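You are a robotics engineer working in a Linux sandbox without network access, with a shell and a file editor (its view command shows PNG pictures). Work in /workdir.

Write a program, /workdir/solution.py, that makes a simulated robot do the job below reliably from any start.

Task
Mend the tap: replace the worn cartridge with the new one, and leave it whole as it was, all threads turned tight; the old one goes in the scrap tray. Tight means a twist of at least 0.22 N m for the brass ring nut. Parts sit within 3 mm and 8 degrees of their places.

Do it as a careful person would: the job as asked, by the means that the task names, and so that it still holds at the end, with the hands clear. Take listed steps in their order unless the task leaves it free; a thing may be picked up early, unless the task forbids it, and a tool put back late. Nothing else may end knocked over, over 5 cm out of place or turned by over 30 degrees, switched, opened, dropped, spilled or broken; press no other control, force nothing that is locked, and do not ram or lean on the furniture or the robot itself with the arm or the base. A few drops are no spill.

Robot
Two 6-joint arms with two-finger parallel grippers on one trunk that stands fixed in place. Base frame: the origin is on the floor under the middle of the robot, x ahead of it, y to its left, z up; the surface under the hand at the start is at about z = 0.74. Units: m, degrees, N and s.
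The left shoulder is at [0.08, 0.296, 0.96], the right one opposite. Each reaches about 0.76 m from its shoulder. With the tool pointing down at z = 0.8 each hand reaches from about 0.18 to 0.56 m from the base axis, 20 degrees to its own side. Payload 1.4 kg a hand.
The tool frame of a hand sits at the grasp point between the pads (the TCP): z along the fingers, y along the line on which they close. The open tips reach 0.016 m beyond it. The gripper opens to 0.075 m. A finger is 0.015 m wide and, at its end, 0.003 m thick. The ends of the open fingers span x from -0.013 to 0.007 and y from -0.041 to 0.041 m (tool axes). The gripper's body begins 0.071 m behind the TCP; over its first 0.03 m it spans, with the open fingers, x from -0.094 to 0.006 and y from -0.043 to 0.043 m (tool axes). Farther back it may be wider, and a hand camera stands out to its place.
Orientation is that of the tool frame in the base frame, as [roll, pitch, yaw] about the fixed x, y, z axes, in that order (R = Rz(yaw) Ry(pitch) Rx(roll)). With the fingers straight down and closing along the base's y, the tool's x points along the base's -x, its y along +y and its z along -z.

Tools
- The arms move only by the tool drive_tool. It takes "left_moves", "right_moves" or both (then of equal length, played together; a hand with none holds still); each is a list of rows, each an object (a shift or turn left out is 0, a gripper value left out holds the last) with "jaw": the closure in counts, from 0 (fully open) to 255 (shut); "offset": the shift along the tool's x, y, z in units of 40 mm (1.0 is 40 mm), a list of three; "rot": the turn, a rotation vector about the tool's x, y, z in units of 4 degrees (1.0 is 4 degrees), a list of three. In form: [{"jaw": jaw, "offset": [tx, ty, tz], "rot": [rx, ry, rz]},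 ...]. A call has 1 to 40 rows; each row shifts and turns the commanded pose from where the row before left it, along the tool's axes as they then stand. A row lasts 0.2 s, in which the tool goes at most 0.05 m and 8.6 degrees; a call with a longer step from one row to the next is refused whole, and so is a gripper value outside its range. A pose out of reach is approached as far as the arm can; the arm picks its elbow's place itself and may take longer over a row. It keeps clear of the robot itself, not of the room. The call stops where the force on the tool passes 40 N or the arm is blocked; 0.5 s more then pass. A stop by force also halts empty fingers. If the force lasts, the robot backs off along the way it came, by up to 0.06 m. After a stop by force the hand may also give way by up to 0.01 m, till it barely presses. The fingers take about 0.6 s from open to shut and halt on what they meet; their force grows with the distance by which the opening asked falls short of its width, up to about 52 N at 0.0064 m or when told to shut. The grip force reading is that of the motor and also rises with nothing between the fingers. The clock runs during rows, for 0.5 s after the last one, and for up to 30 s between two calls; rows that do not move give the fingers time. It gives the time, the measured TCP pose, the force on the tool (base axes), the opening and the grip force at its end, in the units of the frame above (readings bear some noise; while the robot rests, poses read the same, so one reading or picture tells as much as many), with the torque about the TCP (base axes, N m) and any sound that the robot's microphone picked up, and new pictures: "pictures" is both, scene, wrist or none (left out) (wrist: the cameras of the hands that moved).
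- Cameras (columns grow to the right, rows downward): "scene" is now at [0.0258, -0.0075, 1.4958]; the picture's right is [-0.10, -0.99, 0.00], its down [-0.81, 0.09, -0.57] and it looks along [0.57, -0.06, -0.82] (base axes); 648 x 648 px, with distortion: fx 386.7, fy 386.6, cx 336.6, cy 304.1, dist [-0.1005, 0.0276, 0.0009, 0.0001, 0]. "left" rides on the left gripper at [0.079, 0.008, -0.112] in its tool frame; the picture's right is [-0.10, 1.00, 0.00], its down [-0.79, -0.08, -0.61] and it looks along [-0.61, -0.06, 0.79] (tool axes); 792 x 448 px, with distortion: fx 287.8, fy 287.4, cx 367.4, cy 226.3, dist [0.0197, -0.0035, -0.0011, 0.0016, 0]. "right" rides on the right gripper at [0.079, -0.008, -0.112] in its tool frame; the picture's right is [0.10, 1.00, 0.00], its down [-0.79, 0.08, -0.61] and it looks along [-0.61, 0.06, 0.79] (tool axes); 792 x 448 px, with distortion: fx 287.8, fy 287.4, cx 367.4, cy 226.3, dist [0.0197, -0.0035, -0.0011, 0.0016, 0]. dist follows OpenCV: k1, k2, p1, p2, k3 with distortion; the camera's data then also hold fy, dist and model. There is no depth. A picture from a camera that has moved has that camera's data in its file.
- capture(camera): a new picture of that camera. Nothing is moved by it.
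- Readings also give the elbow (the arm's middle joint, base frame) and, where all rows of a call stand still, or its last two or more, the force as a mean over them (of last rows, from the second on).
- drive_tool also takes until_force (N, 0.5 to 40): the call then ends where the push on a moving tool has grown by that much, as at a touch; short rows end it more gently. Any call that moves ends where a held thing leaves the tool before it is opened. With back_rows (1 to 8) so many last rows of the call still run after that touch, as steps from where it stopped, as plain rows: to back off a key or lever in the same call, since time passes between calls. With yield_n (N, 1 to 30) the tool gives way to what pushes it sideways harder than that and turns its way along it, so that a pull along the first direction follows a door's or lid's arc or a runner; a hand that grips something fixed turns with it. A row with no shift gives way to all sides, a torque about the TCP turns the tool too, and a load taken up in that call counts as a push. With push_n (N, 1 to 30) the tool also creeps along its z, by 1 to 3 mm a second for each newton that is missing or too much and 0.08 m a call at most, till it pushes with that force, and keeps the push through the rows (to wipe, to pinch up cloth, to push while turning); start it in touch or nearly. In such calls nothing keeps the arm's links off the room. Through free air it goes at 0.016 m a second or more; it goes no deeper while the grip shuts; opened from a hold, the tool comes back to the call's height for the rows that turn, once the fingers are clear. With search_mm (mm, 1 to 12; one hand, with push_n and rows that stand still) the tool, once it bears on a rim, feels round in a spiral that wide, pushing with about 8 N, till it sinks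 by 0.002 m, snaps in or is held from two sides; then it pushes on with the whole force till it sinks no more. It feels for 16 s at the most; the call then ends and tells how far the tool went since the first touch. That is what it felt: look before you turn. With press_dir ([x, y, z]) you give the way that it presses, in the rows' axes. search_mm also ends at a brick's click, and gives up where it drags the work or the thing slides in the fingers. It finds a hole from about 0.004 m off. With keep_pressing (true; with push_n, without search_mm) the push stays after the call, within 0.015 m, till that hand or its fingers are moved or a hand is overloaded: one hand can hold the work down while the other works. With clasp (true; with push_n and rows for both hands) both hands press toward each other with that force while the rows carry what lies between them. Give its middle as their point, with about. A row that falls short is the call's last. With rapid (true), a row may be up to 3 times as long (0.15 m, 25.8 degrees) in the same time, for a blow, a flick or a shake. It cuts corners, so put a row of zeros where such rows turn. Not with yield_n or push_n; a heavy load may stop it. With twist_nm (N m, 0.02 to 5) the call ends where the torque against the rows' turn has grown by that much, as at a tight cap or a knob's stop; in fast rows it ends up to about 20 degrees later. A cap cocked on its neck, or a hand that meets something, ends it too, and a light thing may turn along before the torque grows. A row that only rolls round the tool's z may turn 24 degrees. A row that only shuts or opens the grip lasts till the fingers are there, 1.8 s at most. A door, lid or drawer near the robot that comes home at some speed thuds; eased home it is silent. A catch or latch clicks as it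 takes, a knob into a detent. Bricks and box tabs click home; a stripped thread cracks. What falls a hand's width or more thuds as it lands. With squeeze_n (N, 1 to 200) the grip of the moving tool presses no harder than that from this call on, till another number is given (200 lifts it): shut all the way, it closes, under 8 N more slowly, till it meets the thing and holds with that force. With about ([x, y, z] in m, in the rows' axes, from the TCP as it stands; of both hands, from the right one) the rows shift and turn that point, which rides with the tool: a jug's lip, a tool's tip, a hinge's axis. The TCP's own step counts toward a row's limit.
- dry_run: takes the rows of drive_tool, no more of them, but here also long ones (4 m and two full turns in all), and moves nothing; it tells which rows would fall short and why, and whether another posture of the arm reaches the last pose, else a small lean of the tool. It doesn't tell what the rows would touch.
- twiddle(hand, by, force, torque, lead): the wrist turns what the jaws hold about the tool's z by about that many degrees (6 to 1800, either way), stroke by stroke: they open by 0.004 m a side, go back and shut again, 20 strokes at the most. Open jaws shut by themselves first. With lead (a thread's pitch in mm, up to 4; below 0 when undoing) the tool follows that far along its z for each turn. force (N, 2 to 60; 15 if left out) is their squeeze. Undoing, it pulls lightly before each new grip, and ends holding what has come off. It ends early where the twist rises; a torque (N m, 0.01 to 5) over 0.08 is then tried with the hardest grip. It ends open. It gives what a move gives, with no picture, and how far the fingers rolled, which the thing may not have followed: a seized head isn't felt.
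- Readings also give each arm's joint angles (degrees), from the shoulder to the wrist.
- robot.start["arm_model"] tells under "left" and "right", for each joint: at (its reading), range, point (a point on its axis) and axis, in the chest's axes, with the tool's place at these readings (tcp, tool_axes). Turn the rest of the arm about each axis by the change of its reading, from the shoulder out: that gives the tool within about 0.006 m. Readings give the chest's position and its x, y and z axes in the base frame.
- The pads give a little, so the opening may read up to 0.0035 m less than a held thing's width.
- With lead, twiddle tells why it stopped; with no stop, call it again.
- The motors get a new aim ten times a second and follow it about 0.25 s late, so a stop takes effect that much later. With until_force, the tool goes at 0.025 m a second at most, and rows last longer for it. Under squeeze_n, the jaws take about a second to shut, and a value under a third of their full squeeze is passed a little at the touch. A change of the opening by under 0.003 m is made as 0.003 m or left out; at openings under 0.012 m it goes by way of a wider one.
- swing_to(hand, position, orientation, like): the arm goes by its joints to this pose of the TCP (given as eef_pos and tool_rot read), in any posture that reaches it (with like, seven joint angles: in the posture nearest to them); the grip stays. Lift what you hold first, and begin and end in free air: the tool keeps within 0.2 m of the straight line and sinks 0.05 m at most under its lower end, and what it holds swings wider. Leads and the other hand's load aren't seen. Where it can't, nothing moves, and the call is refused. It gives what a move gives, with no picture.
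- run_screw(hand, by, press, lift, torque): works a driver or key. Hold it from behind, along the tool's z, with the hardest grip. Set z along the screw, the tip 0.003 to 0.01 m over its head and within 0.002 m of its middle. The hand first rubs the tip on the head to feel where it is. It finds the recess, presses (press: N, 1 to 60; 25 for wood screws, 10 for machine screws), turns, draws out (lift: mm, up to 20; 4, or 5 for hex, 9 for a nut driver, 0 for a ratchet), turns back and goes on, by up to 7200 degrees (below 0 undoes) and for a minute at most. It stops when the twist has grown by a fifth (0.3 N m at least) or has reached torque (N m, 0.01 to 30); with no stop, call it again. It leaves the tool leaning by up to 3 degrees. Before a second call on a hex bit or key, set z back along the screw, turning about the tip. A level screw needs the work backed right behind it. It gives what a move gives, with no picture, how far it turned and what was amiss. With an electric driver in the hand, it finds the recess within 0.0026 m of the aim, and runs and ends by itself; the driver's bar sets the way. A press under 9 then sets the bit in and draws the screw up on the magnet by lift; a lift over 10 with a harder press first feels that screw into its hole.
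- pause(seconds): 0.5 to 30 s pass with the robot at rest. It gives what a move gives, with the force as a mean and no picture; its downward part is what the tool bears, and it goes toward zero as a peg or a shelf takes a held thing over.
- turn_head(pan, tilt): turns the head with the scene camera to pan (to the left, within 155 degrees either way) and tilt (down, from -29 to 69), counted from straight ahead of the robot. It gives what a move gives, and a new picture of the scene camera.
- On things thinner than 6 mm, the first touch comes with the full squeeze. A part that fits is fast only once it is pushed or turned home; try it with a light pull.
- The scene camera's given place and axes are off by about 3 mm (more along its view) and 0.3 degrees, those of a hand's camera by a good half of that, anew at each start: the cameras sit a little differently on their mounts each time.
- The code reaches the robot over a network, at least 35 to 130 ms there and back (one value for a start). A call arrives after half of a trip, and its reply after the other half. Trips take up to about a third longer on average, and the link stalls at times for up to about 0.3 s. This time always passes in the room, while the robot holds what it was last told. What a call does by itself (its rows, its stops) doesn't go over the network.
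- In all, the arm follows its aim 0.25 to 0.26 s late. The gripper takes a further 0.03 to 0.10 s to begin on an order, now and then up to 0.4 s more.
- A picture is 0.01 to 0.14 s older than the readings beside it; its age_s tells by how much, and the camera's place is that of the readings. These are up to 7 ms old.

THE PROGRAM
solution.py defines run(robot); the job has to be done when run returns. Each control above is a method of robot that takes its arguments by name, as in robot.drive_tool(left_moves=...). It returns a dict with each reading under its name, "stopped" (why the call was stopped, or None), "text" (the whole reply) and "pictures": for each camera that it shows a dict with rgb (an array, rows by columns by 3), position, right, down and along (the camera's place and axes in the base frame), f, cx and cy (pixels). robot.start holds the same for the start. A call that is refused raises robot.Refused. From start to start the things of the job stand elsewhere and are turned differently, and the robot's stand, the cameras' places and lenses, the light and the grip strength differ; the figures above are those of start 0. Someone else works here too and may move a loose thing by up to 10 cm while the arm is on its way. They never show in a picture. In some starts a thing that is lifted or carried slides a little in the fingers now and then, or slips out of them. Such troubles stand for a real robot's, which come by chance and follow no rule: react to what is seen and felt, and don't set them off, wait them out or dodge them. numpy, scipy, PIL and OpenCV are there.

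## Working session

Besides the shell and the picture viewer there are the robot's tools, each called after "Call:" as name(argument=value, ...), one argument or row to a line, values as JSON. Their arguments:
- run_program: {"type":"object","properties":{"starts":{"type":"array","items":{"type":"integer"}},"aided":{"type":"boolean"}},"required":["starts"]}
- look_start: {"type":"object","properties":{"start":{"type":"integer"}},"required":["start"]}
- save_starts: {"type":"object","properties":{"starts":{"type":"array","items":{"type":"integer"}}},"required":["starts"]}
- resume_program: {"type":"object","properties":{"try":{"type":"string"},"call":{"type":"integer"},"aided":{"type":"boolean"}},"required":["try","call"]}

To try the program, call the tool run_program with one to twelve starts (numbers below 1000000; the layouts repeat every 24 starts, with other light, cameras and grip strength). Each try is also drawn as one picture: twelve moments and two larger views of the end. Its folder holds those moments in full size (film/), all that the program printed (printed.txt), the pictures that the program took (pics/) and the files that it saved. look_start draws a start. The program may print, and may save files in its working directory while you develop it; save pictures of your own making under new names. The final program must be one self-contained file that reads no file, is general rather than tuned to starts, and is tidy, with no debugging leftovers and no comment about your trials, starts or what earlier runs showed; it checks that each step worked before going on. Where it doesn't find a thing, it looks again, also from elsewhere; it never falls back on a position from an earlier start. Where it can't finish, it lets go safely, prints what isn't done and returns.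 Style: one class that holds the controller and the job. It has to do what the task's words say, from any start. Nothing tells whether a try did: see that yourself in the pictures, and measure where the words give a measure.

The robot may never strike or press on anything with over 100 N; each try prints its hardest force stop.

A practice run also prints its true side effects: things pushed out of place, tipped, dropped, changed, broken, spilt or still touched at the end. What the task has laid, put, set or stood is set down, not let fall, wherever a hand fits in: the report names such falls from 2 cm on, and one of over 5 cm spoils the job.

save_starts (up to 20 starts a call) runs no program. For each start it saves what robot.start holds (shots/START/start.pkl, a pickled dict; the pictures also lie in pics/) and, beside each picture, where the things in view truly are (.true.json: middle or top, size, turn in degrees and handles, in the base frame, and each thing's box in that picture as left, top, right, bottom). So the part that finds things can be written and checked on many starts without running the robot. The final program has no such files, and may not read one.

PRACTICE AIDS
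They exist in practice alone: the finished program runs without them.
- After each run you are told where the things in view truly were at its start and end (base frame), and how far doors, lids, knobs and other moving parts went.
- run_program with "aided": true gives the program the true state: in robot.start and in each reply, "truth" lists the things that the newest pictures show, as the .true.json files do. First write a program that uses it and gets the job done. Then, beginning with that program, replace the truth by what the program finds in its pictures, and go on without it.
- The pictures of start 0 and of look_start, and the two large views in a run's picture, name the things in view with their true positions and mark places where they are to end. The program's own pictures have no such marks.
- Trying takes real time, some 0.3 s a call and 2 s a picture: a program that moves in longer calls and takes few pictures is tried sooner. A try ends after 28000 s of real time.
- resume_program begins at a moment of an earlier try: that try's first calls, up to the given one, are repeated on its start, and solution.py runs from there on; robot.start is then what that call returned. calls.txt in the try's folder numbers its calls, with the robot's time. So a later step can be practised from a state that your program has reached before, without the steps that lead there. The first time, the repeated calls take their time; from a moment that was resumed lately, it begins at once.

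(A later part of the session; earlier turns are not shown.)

```bash
cd /workdir; cat src/c_vision.py; cat src/d_control.py
```

```text
# ---------------------------------------------------------------- pictures
# Colours are told apart by log(R/G) and log(B/G), counted from those of the table top.

TONES = {
    "table": lambda red, blue: np.hypot(red, blue) < 0.12,
    "grey": lambda red, blue: np.hypot(red - 0.18, (blue - 0.22) / 1.45) < 0.125,
    "pale": lambda red, blue: (red > 0.08) & (blue - red < 0.55),
    "plate": lambda red, blue: (abs(red - 0.24) < 0.14) & (abs(blue + 0.16) < 0.25),
    "brown": lambda red, blue: np.hypot(red - 0.45, blue + 0.22) < 0.24,
    "brass": lambda red, blue: (blue < -0.35) & (abs(red - 0.45) < 0.35),
    "blue": lambda red, blue: blue - red > 0.55,
    "red": lambda red, blue: red > 0.8,
    "hot": lambda red, blue: red - blue > 0.42,
}
PROBE = 2.5         # pixels from an edge at which the tones on its two sides are read
SPACING = 5.0       # pixels between the points of an outline


def make_view(picture, p=None, R=None):
    """A picture prepared for measuring, seen from the given camera pose or its own."""
    if p is None:
        p, R = camera_of(picture)
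    rgb = picture["rgb"].astype(np.float32)
    soft = np.log(cv2.GaussianBlur(rgb, (0, 0), 0.8) + 4)
    red, blue = soft[..., 0] - soft[..., 1], soft[..., 2] - soft[..., 1]
    green = np.where(soft[..., 1] > np.log(40), -np.maximum(red, blue), -1)
    table = green >= 0.6 * max(np.percentile(green, 93), 0) if green.max() > 0 else green == green.max()
    return Record(p=p, R=R, rgb=rgb, red=red - np.median(red[table]), blue=blue - np.median(blue[table]),
                  focal=np.array([picture["f"], picture.get("fy", picture["f"])]),
                  centre=np.array([picture["cx"], picture["cy"]]), dist=picture.get("dist", [0] * 5),
                  open=np.ones(rgb.shape[:2], np.uint8), floor=0.0, tones={})


def camera_of(picture):
    axes = np.array([picture["right"], picture["down"], picture["along"]], float).T
    return np.array(picture["position"], float), Rotation.from_matrix(axes).as_matrix()


def tone(view, name):
    """Where a tone shows (or, with "not", any other), as a map of ones and zeros."""
    if name not in view.tones:
        found = TONES[name.split()[-1]](view.red, view.blue)
        view.tones[name] = ((found != name.startswith("not")) * view.open).astype(np.float32)
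    return view.tones[name]


def flatten(view, points):
    local = (points - view.p) @ view.R
    return local[..., :2] / np.maximum(local[..., 2:], 0.01)


def project(view, points):
    x, y = np.moveaxis(np.clip(flatten(view, points), -2.5, 2.5), -1, 0)
    k1, k2, p1, p2, k3 = view.dist
    r2 = np.minimum(x * x + y * y, 3.0)
    gain = 1 + r2 * (k1 + r2 * (k2 + r2 * k3))
    bent = [x * gain + 2 * p1 * x * y + p2 * (r2 + 2 * x * x), y * gain + p1 * (r2 + 2 * y * y) + 2 * p2 * x * y]
    return np.stack(bent, -1) * view.focal + view.centre


def sample(image, pixels):
    """Image values at sub-pixel places; zero outside the picture."""
    rows = np.asarray(pixels, np.float32).reshape(len(pixels), -1, 2)
    return cv2.remap(image, rows, None, cv2.INTER_LINEAR).reshape(np.shape(pixels)[:-1] + image.shape[2:])


def blank(view, points, margin=3):
    """Leave out the part of a view that a convex thing covers."""
    hull = cv2.convexHull(np.rint(project(view, points)).astype(np.int32))
    cv2.fillConvexPoly(view.open, hull, 0)
    cv2.polylines(view.open, [hull], True, 0, 2 * margin)
    view.tones.clear()


def outline(view, shape, p, R):
    """For each solid of a shape at a pose: the visible points of its outline and their normals."""
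    hulls = []
    for body in shape:
        points = p + body.points @ R.T
        if body.faces is None or unit((view.p - p)[:2]) @ (R @ body.faces)[:2] > 0.1:
            flat = flatten(view, points).astype(np.float32)
            order = cv2.convexHull(flat, returnPoints=False)[:, 0]
            hulls.append((body, points[order], flat[order]))
    pieces = []
    for body, corners, flat in hulls:
        if body.tone is None or len(corners) < 3:
            continue
        ring = np.r_[corners, corners[:1]]
        run = np.r_[0, np.cumsum(length(np.diff(np.r_[flat, flat[:1]], axis=0)))] * view.focal[0]
        count = int(np.clip(run[-1] / SPACING, 12, 120))
        at = (np.arange(count) + 0.5) * run[-1] / count
        points, ahead, behind = (np.stack([np.interp(at + d, run, c) for c in ring.T], -1) for d in (0, 1, -1))
        pixels = project(view, points)
        normals = unit(project(view, ahead) - project(view, behind))[:, ::-1] * [1, -1]
        seen = (sample(view.open, pixels) > 0) & (points[:, Z] > view.floor)
        for other, _, cover in hulls:
            if other is not body and other.layer >= body.layer:
                sides = unit(np.roll(cover, -1, 0) - cover)[:, ::-1] * [1, -1]
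                outside = (flatten(view, points) @ sides.T - (cover * sides).sum(1)).max(1)
                seen &= outside * view.focal[0] > 1
        if seen.any():
            skirt = np.maximum(((project(view, points - body.skirt * UP) - pixels) * normals).sum(1), 0)
            pieces.append(Record(body=body, points=points[seen], pixels=pixels[seen], normals=normals[seen],
                                 skirt=skirt[seen]))
    return pieces


def agreement(view, piece, pixels, probe=PROBE):
    """How well the tones on both sides of an outline's points fit, were they at these pixels."""
    inside = pixels - probe * piece.normals[:, None]
    outside = pixels + (probe + piece.skirt)[:, None, None] * piece.normals[:, None]
    return sample(tone(view, piece.body.tone), inside) * sample(tone(view, piece.body.around), outside)


def find_edges(view, piece, reach):
    """For an outline's points: how far out along the normal the edge lies, and whether there is one."""
    steps = np.arange(-reach - 1.5, reach + 1.6, 0.5)
    line = piece.pixels[:, None] + steps[:, None] * piece.normals[:, None]
    along = piece.normals[:, None, ::-1] * [1, -1]
    profile = sum(sample(view.rgb, line + k * along) for k in (-1, 0, 1)) / 3
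    slope = ndimage.convolve1d(length(profile[:, 2:] - profile[:, :-2]), [0.25, 0.5, 0.25], axis=1)
    steps, line = steps[2:-2], line[:, 2:-2]
    before, here, after = slope[:, :-2], slope[:, 1:-1], slope[:, 2:]
    peaks = (here >= before) & (here >= after) & (here > 2.5) & (agreement(view, piece, line) > 0.5)
    best = np.argmax(peaks * np.sqrt(here) * np.exp(-0.5 * (steps / reach) ** 2), axis=1)
    before, here, after, found = (a[np.arange(len(best)), best] for a in (before, here, after, peaks))
    return steps[best] + 0.25 * (before - after) / np.minimum(before - 2 * here + after, -1e-6), found


def fit(view, shape, p, R, spread, start=np.zeros(6), reaches=(6, 4, 3, 2)):
    """Fit a shape's outline to a view, given the covariance of its pose about (p, R).

    Returns the change of pose, its covariance, the number of points that lie on an edge and
    their share of all visible ones.
    """
    x, doubt, hits, prior = start, spread, np.zeros(1), np.linalg.inv(spread)
    for reach in reaches:
        origin, axes = nudged(p, R, x)
        pieces = outline(view, shape, origin, axes)
        if not pieces:
            break
        points, pixels, normals = (np.concatenate([getattr(piece, key) for piece in pieces])
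                                   for key in ("points", "pixels", "normals"))
        offsets, found = map(np.concatenate, zip(*(find_edges(view, piece, reach) for piece in pieces)))
        pull = np.stack([((project(view, points + 1e-5 * e) - pixels) * normals).sum(1) / 1e-5
                         for e in np.eye(3)], -1)
        slopes = np.c_[pull, np.radians(np.cross(points - origin, pull))]
        step = np.zeros(6)
        for tolerance in (reach, reach / 2, reach / 3):
            weights = found / (1 + ((offsets - slopes @ step) / tolerance) ** 2) / (0.4 * reach) ** 2
            doubt = np.linalg.inv(prior + slopes.T @ (slopes * weights[:, None]))
            step = doubt @ (slopes.T @ (offsets * weights) - prior @ x)
        x, hits = x + step, found & (abs(offsets - slopes @ step) < 1.2)
    return Record(x=x, doubt=doubt, hits=int(hits.sum()), share=hits.mean())


def match(view, shape, p, R, yaws, reach):
    """The pose near (p, R), turned by one of these yaws and shifted by up to so many pixels, that suits best."""
    step = max(1.5, reach / 15)
    span = np.arange(-reach, reach + 0.1, step)
    slopes = (project(view, p + 1e-4 * np.eye(3)[:2]) - project(view, p)) / 1e-4
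    shifts = np.stack(np.meshgrid(span, span), -1).reshape(-1, 2) @ np.linalg.pinv(slopes) @ np.eye(3)[:2]
    best, pose = -np.inf, (p, R)
    for yaw in yaws:
        axes = spin(Z, yaw) @ R
        pieces = outline(view, shape, p, axes)
        if pieces:
            scores = sum((agreement(view, piece, project(view, piece.points[:, None] + shifts), max(PROBE, step))
                          - 0.3).sum(0) for piece in pieces)
            scores += ndimage.uniform_filter(scores.reshape(len(span), -1), 3, mode="nearest").ravel()
            if scores.max() > best:
                best, pose = scores.max(), (p + shifts[scores.argmax()], axes)
    return pose


def find_key(view, p, R=np.eye(3)):
    """The bearing, in the axes R, of the pale key on the blue cartridge at p; None if it doesn't show."""
    bearings = bearing((view.p - p) @ R) + np.arange(-60, 61, 2)
    side = apply(spin(Z, bearings)[:, None], block((17.5,), (0,), range(13, 26, 3)) * MM)
    pale, blue = (sample(tone(view, name), project(view, p + side @ R.T)).mean(1) for name in ("pale", "blue"))
    apart = abs(bearings[:, None] - bearings)
    key, flanks = apart < 13, (apart > 19) & (apart < 41)
    scores = (key @ pale / key.sum(1)) * (flanks @ blue / flanks.sum(1))
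    return bearings[scores > scores.max() - 0.03].mean() if scores.max() > 0.35 else None


def table_grid(centre, radius, step):
    span = np.arange(-radius, radius + step / 2, step)
    return np.stack(np.broadcast_arrays(centre[X] + span[:, None], centre[Y] + span, TABLE), -1)


def shows_lid(view, part, p):
    """Whether a cup with a hole in its lid has the lid on top; None if this view can't tell.

    Upside down, the table shows through the hole where the near side of the lid would be.
    """
    hole = table_grid(p, 10 * MM, MM).reshape(-1, 3) + (p[Z] - TABLE + 2 * MM) * UP
    crossing = hole + (view.p - hole) * (part.bulk[0, -1] - 2 * MM) / (view.p - hole)[:, Z:]
    radius = length((crossing - p)[:, :2])
    pixels = project(view, hole[(length((hole - p)[:, :2]) < 10 * MM) & (radius > 15 * MM) & (radius < part.radius - 5 * MM)])
    if len(pixels) < 15 or sample(view.open, pixels).mean() < 0.8:
        return None
    return sample(tone(view, part.shape[0].tone), pixels).mean() > 0.5


def shows_dot(view, part, p):
    """Whether the red dot, rather than the dark socket, shows on the hub of the lever at p."""
    pixels = project(view, table_grid(p, 11 * MM, MM) + (p[Z] - TABLE + 25 * MM) * UP)
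    red = sample(view.rgb, pixels)[..., 0]
    return (sample(tone(view, "hot"), pixels) * (red > 0.6 * np.median(red))).max() > 0.5


def patches(view, item, near, radius, bases=(), count=4):
    """Places near a point, on the table or on these bases, where a patch of a thing's tone and size shows."""
    grid = table_grid(near, radius + 3 * item.radius, item.radius / 6)
    for base in bases:
        grid[covers(base, grid), Z] = TABLE + base.floor
    shown = sample(tone(view, item.shape[0].tone), project(view, grid + item.waist * UP))
    strength = cv2.GaussianBlur(shown, (0, 0), 3.5) - cv2.GaussianBlur(shown, (0, 0), 9)
    peaks = (strength == ndimage.maximum_filter(strength, 9)) & (strength > 0.05)
    peaks &= length((grid - near)[..., :2]) < radius + item.radius
    return grid[peaks][np.argsort(-strength[peaks])[:count]]


def reaches_for(pixels):
    """Narrowing search widths for edges that may lie so many pixels off at first."""
    return np.geomspace(np.clip(pixels, 3, 14), 2, 4 if pixels < 8 else 6)


def model_error(view, item, p):
    """Covariance of the pose error that a slightly wrong size or outline of a model causes."""
    waist = item.waist * UP
    small = item.radius < 0.04
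    columns = [np.r_[(p + waist - view.p) * (0.01 if small else 0.002), 0, 0, 0]]
    columns += [np.r_[np.radians(np.cross(waist, axis)), axis] * (2.0 if small else 0.1) for axis in np.eye(3)[:2]]
    return np.transpose(columns) @ columns


# ---------------------------------------------------------------- the robot and its job
# What is estimated of each arm: joint offsets, their drifting part, a shift of the whole arm,
# and the camera's error on its mount (shift, turn).
OFFSETS, DRIFT, SHIFT, MOUNT = slice(0, 6), slice(6, 12), slice(12, 15), slice(15, 21)
ERROR_SPREAD = np.r_[0.8, 0.8, 0.8, 4.5, 1.5, 3.5, 0.1, 0.15, 0.2, 0.3, 0.3, 0.3,
                     15 * MM, 10 * MM, 4 * MM, [1.5 * MM] * 3, [0.4] * 3]
HOME = np.array([95.0, 0.0, 85.0, 85.0, 0.0, 0.0])      # swung out to the arm's own side
HEADINGS = np.arange(-180, 180, 10.0)[:, None]          # grips are chosen on this grid
TILTS = np.arange(-15, 51, 5.0)
HOVER = 75 * MM                                         # above a grip: for looking and carrying
WORKSPACE = np.array([0.1, 0, TABLE]), 0.75             # middle and radius of what the hands reach
CELL = 5 * MM                                           # of the map of the table
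IMPOSSIBLE = 10.0                                       # the cost of a grip that can't be made
OFFERS = [(0, 0, 0), (0, 0, 0), (1.5, 0, 4), (-1.5, 0, -4), (0, 2, 0), (0, -2, 0),
          (3, 0, 8), (-3, 0, -8)]                       # mm ahead, mm aside and twist of each try at a fit
PATIENCE = 10                                           # setbacks in one step before giving up
LIGHT_SQUEEZE, FULL_SQUEEZE = 5, 200                    # N; the light one lets a part swivel in the pads
TIGHT = 0.45                                            # N m as read, which includes the wrist's friction


class TapMender:
    """Drives the two arms by what their cameras see, and mends the tap.

    A step that did not work raises RuntimeError and is tried again from the state it left.
    """

    def __init__(self, robot):
        self.robot = robot
        self.arms = [self.new_arm("left", 1), self.new_arm("right", -1)]
        self.main = None
        self.tap, self.tray = tap_model(), tray_model()
        self.lever, self.dome, self.nut = lever_model(), dome_model(), nut_model()
        self.worn = cartridge_model("worn cartridge", "brown", keyed=False)
        self.new = cartridge_model("new cartridge", "blue", keyed=True)
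        self.parts = [self.lever, self.dome, self.nut, self.worn, self.new]
        self.platform = thing("robot's platform", [], 0, 0, [(0, 0, 120, 430, 0, 130)])
        self.platform.p = np.array([0.047, 0, TABLE])
        self.clutter = self.grid = self.bare = None
        self.spots = np.zeros((0, 3))
        self.nut_undone = 0.0
        self.key_missed = []
        self.shunned = 0

    # ------------------------------------------------------------ an arm's state

    def new_arm(self, name, side):
        start = self.robot.start
        arm = Record(name=name, side=side, base=np.array(start["chest position"]) + [0.06, 0.3 * side, 0],
                     errors=np.zeros(len(ERROR_SPREAD)), doubt=np.diag(ERROR_SPREAD ** 2),
                     q=None, part=None, hold=None, taken=None, calibrated=False, heard="")
        self.read(arm, start)
        arm.aim = arm.motor
        p, R = forward(arm.base, arm.motor)
        place, axes = camera_of(start["pictures"][name])
        arm.mount = R.T @ (place - p), R.T @ axes
        return arm

    def read(self, arm, reply):
        R = Rotation.from_euler("xyz", reply[f"{arm.name}_tool_rot"], degrees=True).as_matrix()
        self.track(arm, np.array(reply[f"{arm.name}_eef_pos"]), R)
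        arm.opening = reply[f"{arm.name}_width"]
        arm.wrench = np.r_[reply[f"{arm.name}_ft_force"], reply[f"{arm.name}_wrist_torque"]]
        arm.stopped = reply["stopped"]
        arm.heard += "".join(line for line in reply["text"].splitlines() if line.startswith("heard"))

    @staticmethod
    def track(arm, p, R):
        """Take in the pose that the motors read; what was learnt of the drift fades as they move."""
        arm.motor = inverse(arm.base, p, R)
        before = arm.motor if arm.q is None else arm.q
        arm.q = np.clip(before, arm.motor - BACKLASH, arm.motor + BACKLASH)
        kept = np.ones(len(arm.errors))
        kept[DRIFT] = np.exp(-0.02 - length(arm.q - before) / 60)
        arm.errors = arm.errors * kept
        arm.doubt = arm.doubt * np.outer(kept, kept) + np.diag((1 - kept ** 2) * ERROR_SPREAD ** 2)

    @staticmethod
    def tool(arm, q=None, errors=None):
        """Where the tool truly is, as far as the arm's errors are known."""
        q = arm.q if q is None else q
        errors = arm.errors if errors is None else errors
        return forward(arm.base + errors[SHIFT], q + errors[OFFSETS] + errors[DRIFT])

    @staticmethod
    def joints(arm, p, R):
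        return inverse(arm.base + arm.errors[SHIFT], p, R) - arm.errors[OFFSETS] - arm.errors[DRIFT]

    def reach(self, arm, p, R):
        """Joints for a pose; where it is out of reach, the tool leans outward as little as will do."""
        leans = np.arange(0, 40, 0.25)[:, None] * unit(np.cross(p - arm.base, UP))
        options = self.joints(arm, p, to_matrix(leans) @ R)
        return np.clip(options[np.argmax(np.minimum(slack(options), 0))], JOINT_LOW, JOINT_HIGH)

    def camera(self, arm, errors=None):
        errors = arm.errors if errors is None else errors
        p, R = self.tool(arm, errors=errors)
        place, axes = nudged(*arm.mount, errors[MOUNT])
        return p + R @ place, R @ axes

    def held_pose(self, arm):
        p, R = self.tool(arm)
        return p + R @ arm.hold[0], R @ arm.hold[1]

    @staticmethod
    def jacobian(arm):
        """The tool's shift (m) and turn (rad) per radian of each joint."""
        p, R = forward(arm.base, arm.motor)
        columns = [difference(*forward(arm.base, arm.motor + 0.01 * e), p, R) / 0.01 for e in np.eye(6)]
        return np.transpose(columns) * np.repeat([np.degrees(1), 1], 3)[:, None]

    # ------------------------------------------------------------ moving

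    def send(self, arm, aims, opening=None, rest=0, **options):
        """Set the fingers, if an opening is given, then lead the arm's aim through these joints."""
        rows = [] if opening is None else [{"jaw": int(round(255 * (1 - min(opening / OPEN, 1))))}]
        for aim in aims:
            step = difference(*forward(arm.base, aim), *forward(arm.base, arm.aim))
            count = int(max(length(step[:3]) / 0.047, length(step[3:]) / 8.3)) + 1
            p, R = forward(arm.base, np.linspace(arm.aim, aim, count + 1))
            rows += [{"offset": (R[i].T @ (p[i + 1] - p[i]) / 0.04).tolist(),
                      "rot": (to_vector(R[i].T @ R[i + 1]) / 4).tolist()} for i in range(count)]
            arm.aim = aim
        rows += [{}] * rest
        for first in range(0, len(rows), 40):
            self.read(arm, self.robot.drive_tool(**{f"{arm.name}_moves": rows[first:first + 40]}, **options))
            if arm.stopped:
                arm.aim = arm.motor
                break
        if arm.part and arm.opening < arm.part.width - 8 * MM:
            self.lose(arm)

    def follow(self, arm, path, free=True, load=0.0, **options):
        """Run through joint positions, one a row, aiming ahead of each by the joints' friction.

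        After a move in free air the lead is known to equal the friction, which corrects the
        account that is kept of the aim.
        """
        start, lead, aims = arm.q, arm.aim - arm.q, []
        spring = self.spring(arm, load)
        if load:
            lead = np.clip(lead - spring, -FRICTION, FRICTION)
        for before, q in zip([start, *path], path):
            way = np.sign(q - before)
            grown = way * np.minimum(way * (lead + 4 * (q - before)), FRICTION)
            lead = np.where(way * lead < FRICTION, np.where(way == 0, lead, grown), lead)
            aims.append(q + lead + spring)
        self.send(arm, aims, **options)
        if free and not arm.stopped:
            way = np.sign(arm.q - start)
            last = np.sign(path[-1] - [start, *path][len(path) // 2])
            sliding = (abs(arm.q - start) > 0.35) & (last == way) & (way * lead > 0.99 * FRICTION)
            lead = arm.aim - arm.q
            arm.aim = arm.q + np.clip(lead - 0.6 * sliding * (lead - way * FRICTION), -1.15 * FRICTION, 1.15 * FRICTION)

    def paced(self, arm, path, stride, turn):
        """A fine joint path resampled into rows of at most this length and turn, eased at both ends."""
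        p, R = forward(arm.base, path)
        cost = np.maximum(length(np.diff(p, axis=0)) / stride, length(to_vector(R[1:] @ R[:-1].transpose(0, 2, 1))) / turn)
        run = np.r_[0, np.cumsum(cost + 1e-9)]
        u = np.linspace(0, 1, int(np.ceil(1.15 * run[-1])) + 1)[1:]
        at = run[-1] * (u - 0.15 * np.sin(2 * np.pi * u) / (2 * np.pi))
        return np.stack([np.interp(at, run, joint) for joint in path.T], -1)

    def glide(self, arm, p, R, stride=0.02, **options):
        """Move the tool along a straight line."""
        p0, R0 = self.tool(arm)
        step = difference(p, R, p0, R0)
        count = int(max(length(step[:3]) / 0.01, length(step[3:]) / 4)) + 1
        path = [arm.q] + [self.reach(arm, *nudged(p0, R0, u * step)) for u in np.arange(1, count + 1) / count]
        self.follow(arm, self.paced(arm, np.array(path), stride, 6), **options)

    def settle(self, arm, p, R, tolerance=1 * MM, tries=5):
        """Bring the tool to a pose and creep up on it; tells whether it got there."""
        for _ in range(tries):
            error = difference(*self.tool(arm), *self.tool(arm, self.reach(arm, p, R)))
            if length(error * [1, 1, 0.5, 0, 0, 0]) < tolerance and length(error[3:]) < tolerance / MM:
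                return True
            self.glide(arm, p, R)
        return False

    def travel(self, arm, goal, opening=None):
        """Go to joint positions through free air, arching no higher than what is in the way calls for."""
        u = np.linspace(0, 1, 41)[:, None]
        direct = arm.q + (goal - arm.q) * (3 * u ** 2 - 2 * u ** 3)
        arches = np.array([0, 2, 4, 6, 8, 11, 15, 22, 30])
        paths = direct - arches[:, None, None] * np.sin(np.pi * u) * np.eye(6)[1]
        p, R = self.tool(arm, paths)
        room = self.clearance(self.hand_points(arm, arm.opening), p, R)
        from_ends = np.minimum(*(room[0, end] + 0.2 * length(p[0] - p[0, end]) for end in (0, -1)))
        wanted = np.minimum(from_ends + 0.02 * np.sin(np.pi * u[:, 0]), 0.03 if arm.part else 0.045)
        path = paths[np.argmin(np.maximum(wanted - room, 0).max(1) + 2e-4 * arches)]
        self.follow(arm, self.paced(arm, path, 0.04, 7.8), opening=opening, rest=1)
        if arm.stopped:
            raise RuntimeError(f"the {arm.name} arm was stopped on its way")

    def rise(self, arm, height):
        """Lift the tool straight up to a height above the table."""
        p, R = self.tool(arm)
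        if p[Z] < TABLE + height:
            self.glide(arm, np.r_[p[:2], TABLE + height], R)

    def go_home(self, arm):
        home = HOME * [arm.side, 1, 1, 1, 1, 1]
        if length(arm.q - home) > 5:
            self.travel(arm, home)

    def spring(self, arm, newtons):
        """By how much the joints' aim has to lead for the tool to bear down (or pull up) with a force.

        A pull is aimed straight up, so that the hand doesn't jump sideways as the part comes free.
        """
        J = self.jacobian(arm)[:3]
        force = np.linalg.solve(J / STIFFNESS @ J.T, UP) if newtons < 0 else UP
        return -np.degrees(J.T @ force / STIFFNESS) * newtons / force[Z]

    def push(self, arm, newtons):
        aim = np.clip(arm.motor + self.spring(arm, newtons), JOINT_LOW - 1, JOINT_HIGH + 1)
        self.send(arm, np.linspace(arm.aim, aim, 3)[1:], rest=1)

    def relax(self, arm):
        self.send(arm, [arm.q + np.clip(arm.aim - arm.q, -FRICTION / 2, FRICTION / 2)])

    def sink(self, arm, p, R, step=3 * MM):
        """Lower the tool in steps to a pose beneath it; tells whether it got there unhindered."""
        stalls = 0
        while stalls < 3:
            height = self.tool(arm)[0][Z]
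            if height < p[Z] + 1 * MM:
                return True
            self.follow(arm, [self.reach(arm, np.r_[p[:2], height - step], R)], free=False)
            stalled = height - self.tool(arm)[0][Z] < 0.3 * step
            stalls = stalls + 1 + (arm.wrench[Z] > 5.5) if stalled else 0
        return False

    # ------------------------------------------------------------ room to move in

    def things(self):
        return [item for item in (self.tap, self.tray, self.platform, *self.parts)
                if item.p is not None and item.where != "hand"]

    def distance(self, points, spare=None):
        """How far points are from the nearest thing, counting the room beneath it as taken.

        Things that stand at the spared place don't count.
        """
        room = np.full(points.shape[:-1], 1.0)
        if self.clutter:
            x, y, z = np.moveaxis(points - self.clutter.corner, -1, 0)
            cell = tuple(np.clip(np.rint([x / CELL, y / CELL]), 0, len(self.clutter.top) - 1).astype(int))
            room = np.maximum(self.clutter.aside[cell] - CELL, z - self.clutter.top[cell])
        for item in self.things():
            x, y, z = np.moveaxis((points - item.p) @ spin(Z, item.yaw), -1, 0)
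            if item is self.tap:
                along = np.clip(x, *SPOUT[[0, -1], X])
                over = np.maximum(z - np.interp(along, SPOUT[:-1, X], SPOUT[:-1, Z]), 0)
                room = np.minimum(room, np.sqrt((x - along) ** 2 + y ** 2 + over ** 2) - SPOUT_RADIUS)
            if spare is None or length((item.p - spare)[:2]) > 0.01:
                for x0, y0, half_length, half_width, radius, top in item.bulk:
                    aside = np.hypot(np.maximum(abs(x - x0) - half_length, 0), np.maximum(abs(y - y0) - half_width, 0))
                    room = np.minimum(room, np.maximum(aside - radius, z - top))
        return room

    def clearance(self, points, p, R, spare=None):
        """For each tool pose, how near these points of the hand come to a thing or the table."""
        world = np.asarray(p)[..., None, :] + points @ np.swapaxes(R, -1, -2)
        return np.minimum(self.distance(world, spare), world[..., Z] - TABLE + 0.015).min(-1)

    @staticmethod
    def hand_points(arm, opening):
        """Points that outline the hand, the gap between its fingers and what it holds."""
        points = [*hand_solids(opening), WRIST, block((0,), np.linspace(-0.5, 0.5, 5) * opening, (-0.03,))]
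        if arm.part:
            points += [arm.hold[0] + box @ arm.hold[1].T for box in boxes(arm.part)]
        return np.concatenate(points)

    @staticmethod
    def gape(part):
        """The opening with which the fingers come to a part and leave it."""
        return min(part.width + 24 * MM, OPEN)

    def pose_costs(self, arm, opening, p, R, spare, lift=0.03):
        """How awkward each of these tool poses is with the fingers so far open, and lifting from there."""
        low, high = self.joints(arm, p, R), self.joints(arm, p + lift * UP, R)
        margin = np.minimum(slack(low), slack(high))
        bend = np.minimum(low, high)[..., 2]
        room = self.clearance(self.hand_points(arm, opening), p, R, spare)
        return (0.02 * abs(tilt_of(R) - 5) + 0.002 * abs(low[..., 5]) + 0.03 * np.maximum(30 - bend, 0)
                + 0.1 * np.maximum(6 - margin, 0) + 100 * np.maximum(0.02 - room, 0)
                + IMPOSSIBLE * ((margin < 0) | (room < 3 * MM)))

    def grip_costs(self, arm, part, foot, lift=0.03, spare=None):
        """The cost of holding a part at a place, for every heading and tilt."""
        R = pointing(HEADINGS, TILTS)
        spare = foot if spare is None else spare
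        return self.pose_costs(arm, self.gape(part), grip_place(part, foot, R), R, spare, lift)

    def pick_costs(self, arm, part):
        """The same for a part where it is."""
        askew = abs(wrap(2 * (HEADINGS - part.yaw))) / 2
        return self.grip_costs(arm, part, part.p) + IMPOSSIBLE * (askew > part.askew)

    @staticmethod
    def cheapest(costs):
        i, j = np.unravel_index(np.argmin(costs), costs.shape)
        return HEADINGS[i, 0], TILTS[j]
```

```bash
cd /workdir; cat src/e_look.py
```

```text
    # ------------------------------------------------------------ looking

    def snap(self, arm):
        """A view from the arm's camera, without the hand itself."""
        picture = self.robot.capture(camera=arm.name)["pictures"][arm.name]
        place, axes = camera_of(picture)
        R = axes @ arm.mount[1].T
        self.track(arm, place - R @ arm.mount[0], R)
        view = make_view(picture, *self.camera(arm))
        p, R = self.tool(arm)
        for points in hand_solids(arm.opening):
            blank(view, p + points @ R.T)
        return view

    def sway(self, arm, p):
        """How a thing at p seems to move in the arm's pictures, per unit of each of the arm's errors."""
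        place, axes = self.camera(arm)
        columns = []
        for step in np.diag(ERROR_SPREAD * 1e-3):
            there, turned = self.camera(arm, arm.errors + step)
            back = axes @ turned.T
            columns.append(difference(place + back @ (p - there), back, p, np.eye(3)) / step.sum())
        return np.transpose(columns)

    def learn(self, arm, view, sway, spread, result):
        """Kalman update of the arm's errors from a fit whose prior covariance was spread."""
        gain = arm.doubt @ sway.T @ np.linalg.inv(spread)
        arm.errors = arm.errors + gain @ result.x
        arm.doubt = arm.doubt - gain @ (spread - result.doubt) @ gain.T
        view.p, view.R = self.camera(arm)

    def sight_tap(self, arm, view):
        """Correct what is known of the arm by the tap's plate, which never moves; tells if it showed."""
        tap = self.tap
        p, R = tap.p, spin(Z, tap.yaw)
        doubt = arm.doubt
        for _ in range(1 if arm.calibrated else 2):
            arm.doubt, sway = doubt, self.sway(arm, p)
            spread = sway @ doubt @ sway.T + model_error(view, tap, p)
            pixels = 3 * np.sqrt(spread[X, X] + spread[Y, Y]) * view.focal[0] / length(p - view.p)
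            yaws = [0] if arm.calibrated else np.arange(-12, 13, 4)
            start = difference(*match(view, tap.shape, p, R, yaws, pixels + 6), p, R)
            result = fit(view, tap.shape, p, R, spread, start, reaches_for(pixels / 2))
            hits, share = (20, 0.3) if arm.calibrated else (35, 0.5)
            if result.hits < hits or result.share < share or result.x @ np.linalg.solve(spread, result.x) > 60:
                return False
            self.learn(arm, view, sway, spread, result)
        arm.calibrated = True
        return True

    def blank_spout(self, view, margin):
        for stretch in tubes(self.tap.p + SPOUT @ spin(Z, self.tap.yaw).T, SPOUT_RADIUS):
            blank(view, stretch, margin)

    def fit_thing(self, view, item, p, yaws, arm, least_share):
        """Fit a thing that stands about a place, turned by about one of these yaws, to a view."""
        free = np.diag([0.02, 0.02, 0, 0, 0, 10]) ** 2
        size = item.radius * view.focal[0] / length(p - view.p)
        p, R = match(view, item.shape, p, np.eye(3), yaws, 0.6 * size + 2)
        sway = self.sway(arm, p) if arm else None
        spread = free + model_error(view, item, p) + (sway @ arm.doubt @ sway.T if arm else 1e-8 * np.eye(6))
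        result = fit(view, item.shape, p, R, spread, reaches=reaches_for(size / 6))
        key = find_key(view, p + result.x[:3]) if item.keyed else None
        if key is not None:
            R = spin(Z, key)
            result = fit(view, item.shape, p, R, spread, np.r_[result.x[:3], 0, 0, 0], (3, 2, 2))
        p, R = nudged(p, R, free @ np.linalg.solve(spread, result.x))
        found = result.share > least_share and result.hits >= size / 3 + 5
        return Record(score=found * result.share ** 2 * np.sqrt(result.hits), p=p, lesson=(sway, spread, result),
                      yaw=None if item.keyed and key is None else bearing(R[:, X]))

    def sight_thing(self, view, item, near, radius, arm=None):
        """Find a thing, and note its pose; tells if it showed.

        It is looked for within a radius of a place or, with no radius, about its noted pose.
        It may be on the plate or in the tray and, once it has been lost, in any of its stances.
        """
        if arm:
            self.blank_spout(view, margin=2)
        bases = [base for base in (self.tap, self.tray) if base is not item and base.p is not None]
        fits = []
        for stance in item.stances if item.once_lost and radius else [{}]:
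            model = Record(**{**vars(item), **stance})
            places = [near, *patches(view, model, near, radius, bases)] if radius else [near]
            yaws = np.arange(0, model.period or 1, 10) if radius else [item.yaw]
            fits += [(self.fit_thing(view, model, p, yaws, arm, 0.55 if arm and radius else 0.35), stance) for p in places]
        for found, stance in fits:
            if arm and item.sign and stance:
                upright = item.sign(view, item, found.p)
                if (not item.lying if upright is None else upright) == bool(stance["lying"]):
                    found.score *= 0.3
        best, stance = max(fits, key=lambda entry: entry[0].score)
        if not best.score:
            return False
        vars(item).update(stance, p=best.p)
        if best.yaw is None:
            self.guess_key(view)
        else:
            item.yaw = best.yaw
        if arm:
            self.learn(arm, view, *best.lesson)
        return True

    def guess_key(self, view):
        """Where the new cartridge's key doesn't show, it must point away from the views that missed it."""
        self.key_missed = self.key_missed[-2:] + [bearing(view.p - self.new.p)]
        if abs(wrap(self.new.yaw - self.key_missed[-1])) < 60:
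            self.new.yaw = HEADINGS[np.argmax(abs(wrap(HEADINGS - self.key_missed)).min(1)), 0]

    def sight_held(self, arm, view):
        """Measure how the held part sits in the fingers, starting from how it was taken; tells if it showed."""
        part = arm.part
        place, axes = self.tool(arm)
        p, R = place + axes @ arm.taken[0], axes @ arm.taken[1]
        frame = np.kron(np.eye(2), axes)
        spread = frame @ np.diag([3 * MM, 1 * MM, 3 * MM, 0.3, 0.7, 3.0]) ** 2 @ frame.T
        start = difference(*self.held_pose(arm), p, R)
        results = [fit(view, part.shape, p, R, spread, start - np.r_[slid * UP, 0, 0, 0], reaches_for(8))
                   for slid in (0, 7 * MM)]
        result = results[int(results[1].share > results[0].share + 0.1)]
        found = result.share > 0.35 and result.hits >= 15
        if found:
            p, R = nudged(p, R, result.x)
            arm.hold = axes.T @ (p - place), axes.T @ R
        p, R = self.held_pose(arm)
        if part.keyed:
            key = find_key(view, p, R)
            found = found and key is not None and abs(wrap(key)) < 15
        for box in boxes(part):
            blank(view, p + box @ R.T)
        return found

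    def height_over_seat(self, part, least_share=0.2):
        """How far a part on the tap stands above its seat; infinite if it doesn't show there."""
        view = self.snap(self.main)
        self.sight_tap(self.main, view)
        if part is self.new or part is self.worn:
            view.floor = TABLE + part.rim
        p, yaw = self.seat(part)
        spread = np.diag([0.3 * MM, 0.3 * MM, 20 * MM, 0.2, 0.2, 4]) ** 2
        results = [fit(view, part.shape, p, spin(Z, yaw), spread, np.r_[height * UP, 0, 0, 0], reaches_for(8))
                   for height in np.arange(0, part.rim - part.seat + 3 * MM, 5 * MM)]
        results = [result for result in results if result.share > least_share and result.x[Z] > -8 * MM]
        return max(results, key=lambda result: result.share).x[Z] if results else np.inf

    def sight_cocked(self, dome):
        """Find the dome where it hangs cocked on the cartridge's stem, and note the way it leans as its yaw."""
        view = self.snap(self.main)
        spread = np.diag([3 * MM, 3 * MM, 0.5 * MM, 6, 6, 1]) ** 2
        poses = [(self.tap.p + 97 * MM * UP, spin(Z, lean) @ spin(Y, 30)) for lean in range(0, 360, 30)]
        fits = [(fit(view, dome.cocked, *pose, spread, reaches=reaches_for(12)), pose) for pose in poses]
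        best, pose = max(fits, key=lambda entry: entry[0].share)
        if best.share < 0.3:
            return False
        p, R = nudged(*pose, best.x)
        dome.p, dome.yaw, dome.where = p + R @ (dome.crown / 2 * UP) - dome.grip * UP, bearing(R @ UP), "tap"
        return True

    def look(self, arm):
        """Take a picture near the tap; tells if the held part showed or, with an empty hand, the plate."""
        view = self.snap(arm)
        held = arm.part and self.sight_held(arm, view)
        plate = self.sight_tap(arm, view)
        return held if arm.part else plate

    def go_to_see(self, arm, target, distance, turn=0.0):
        """Bring a place into the clear part of the arm's picture, the hand turned so far on the wrist."""
        distances = distance + np.arange(0, 0.21, 0.04)[:, None, None]
        R = pointing(HEADINGS, TILTS)
        p = target - apply(R, arm.mount[0] + distances[..., None] * (spin(Y, -19) @ UP))
        q = self.joints(arm, p, R)
        room = self.clearance(self.hand_points(arm, OPEN), p, R)
        costs = (5 * distances + 0.02 * abs(TILTS) + 0.02 * abs(wrap(HEADINGS - q[..., 0] - turn))
                 + IMPOSSIBLE * ((slack(q) < 1) | (room < 0.045)))
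        if costs.min() > IMPOSSIBLE:
            return False
        self.travel(arm, q[np.unravel_index(np.argmin(costs), costs.shape)])
        return True

    def calibrate(self, arm, views):
        """Learn the arm's errors from so many views of the tap's plate."""
        for turn in (0, -55, 55, -25, 25):
            if views and self.go_to_see(arm, self.tap.p, 0.32, turn):
                views -= self.sight_tap(arm, self.snap(arm))
        return views == 0

    # ------------------------------------------------------------ the survey

    def scene_views(self):
        """Views of the head camera with the arms out of the way, from one head pose after another."""
        self.withdraw()
        pan = self.robot.start["head pan, tilt"][0]
        for turn, tilt in ((0, 54), (-35, 50), (35, 50), (-70, 45), (70, 45), (0, 68), (0, 35)):
            reply = self.robot.turn_head(pan=float(np.clip(pan + turn, -150, 150)), tilt=tilt)
            yield make_view(reply["pictures"]["scene"])

    def sight_spout(self, view):
        """The plate looks alike from both ends; the spout, a bar with table beside it, tells its front."""
        lines = np.linspace(*SPOUT[:2], 20)[8:] + np.array([(0, 0, 0), (0, 0.03, 0), (0, -0.03, 0)])[:, None]
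        shown = []
        for turn in (0, 180):
            bare = sample(tone(view, "table"), project(view, self.tap.p + lines @ spin(Z, self.tap.yaw + turn).T))
            shown.append(np.mean((1 - bare[0]) * bare[1:].max(0)))
        self.tap.yaw += 180 * np.argmax(shown)
        return max(shown) > min(shown) + 0.3

    def survey(self):
        """Find the tap, the tray and the new cartridge, and map the table.

        What the head doesn't see may be hidden by the tap, and is left for the hand to find.
        """
        missing = [self.tap, self.tray, self.new]
        mapped = None
        for view in self.scene_views():
            for item in list(missing):
                found = self.sight_thing(view, item, *WORKSPACE)
                if found and (item is not self.tap or self.sight_spout(view)):
                    missing = [other for other in missing if other is not item]
                    mapped = view if item is self.tap else mapped
            if not missing:
                break
        if mapped is None:
            raise RuntimeError("the tap is nowhere to be seen")
        for item in missing:
            item.p, item.where = self.tap.p, "lost"
        for part in (self.lever, self.dome, self.nut, self.worn):
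            self.note_seated(part)
        self.tap.shape.append(solid(tubes(SPOUT, SPOUT_RADIUS + 2 * MM)[0] / MM, layer=2))
        self.map_table(mapped)
        self.main = min(self.arms, key=lambda arm: length((self.tap.p - arm.base)[:2]))

    def blank_known(self, view, sought=None):
        """Leave the arms and the known things, but for a sought one, out of a view of the head."""
        self.blank_spout(view, margin=8)
        for item in self.things():
            for box in boxes(item) if item is not sought else ():
                blank(view, item.p + box @ spin(Z, item.yaw).T, margin=6)
        for arm in self.arms:
            for link in arm_solids(arm.base, arm.motor):
                blank(view, link)

    def strays(self, view, item):
        """Places where the head sees something of a thing's tone on what was bare table, the likeliest first."""
        self.blank_known(view, item)
        covered, alike = (sample(tone(view, name), project(view, self.grid)) for name in ("not table", item.shape[0].tone))
        labels, count = ndimage.label(ndimage.binary_opening(self.bare & (covered > 0.5)))
        sizes = np.bincount(labels.ravel(), alike.ravel() * (labels.ravel() > 0))
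        return [self.grid[labels == label].mean(0) for label in np.argsort(-sizes)[:3] if sizes[label] > 6]

    def map_table(self, view):
        """Note the free spots on the table, and as clutter whatever else stands on it."""
        grid = table_grid(self.tap.p, 0.8, CELL)
        pixels = project(view, grid)
        bare = ndimage.binary_closing(sample(tone(view, "table"), pixels) > 0.5, iterations=2)
        labels, _ = ndimage.label(bare)
        bare = labels == np.argmax(np.bincount(labels[bare]))
        self.spots = grid[::3, ::3][ndimage.distance_transform_edt(bare)[::3, ::3] * CELL > 0.05]
        self.blank_known(view)
        edge = cv2.convexHull(np.argwhere(bare)[:, ::-1].astype(np.int32))
        top = ndimage.binary_erosion(cv2.fillConvexPoly(np.zeros(bare.shape, np.uint8), edge, 1), iterations=3)
        labels, count = ndimage.label(ndimage.binary_opening(top & ~bare & (sample(view.open, pixels) > 0)))
        self.grid, self.bare = grid, top & ~ndimage.binary_dilation(labels, iterations=3)
        if count:
            # A thing can be no taller than the stretch of table that it hides allows.
            near, far, _, _ = ndimage.extrema(length((grid - view.p)[..., :2]), labels, np.arange(count + 1))
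            heights = 1.3 * (view.p[Z] - TABLE) * (1 - near / far)
            aside, nearest = ndimage.distance_transform_edt(labels == 0, CELL, return_indices=True)
            self.clutter = Record(corner=grid[0, 0], aside=aside, top=heights[labels[tuple(nearest)]])
```

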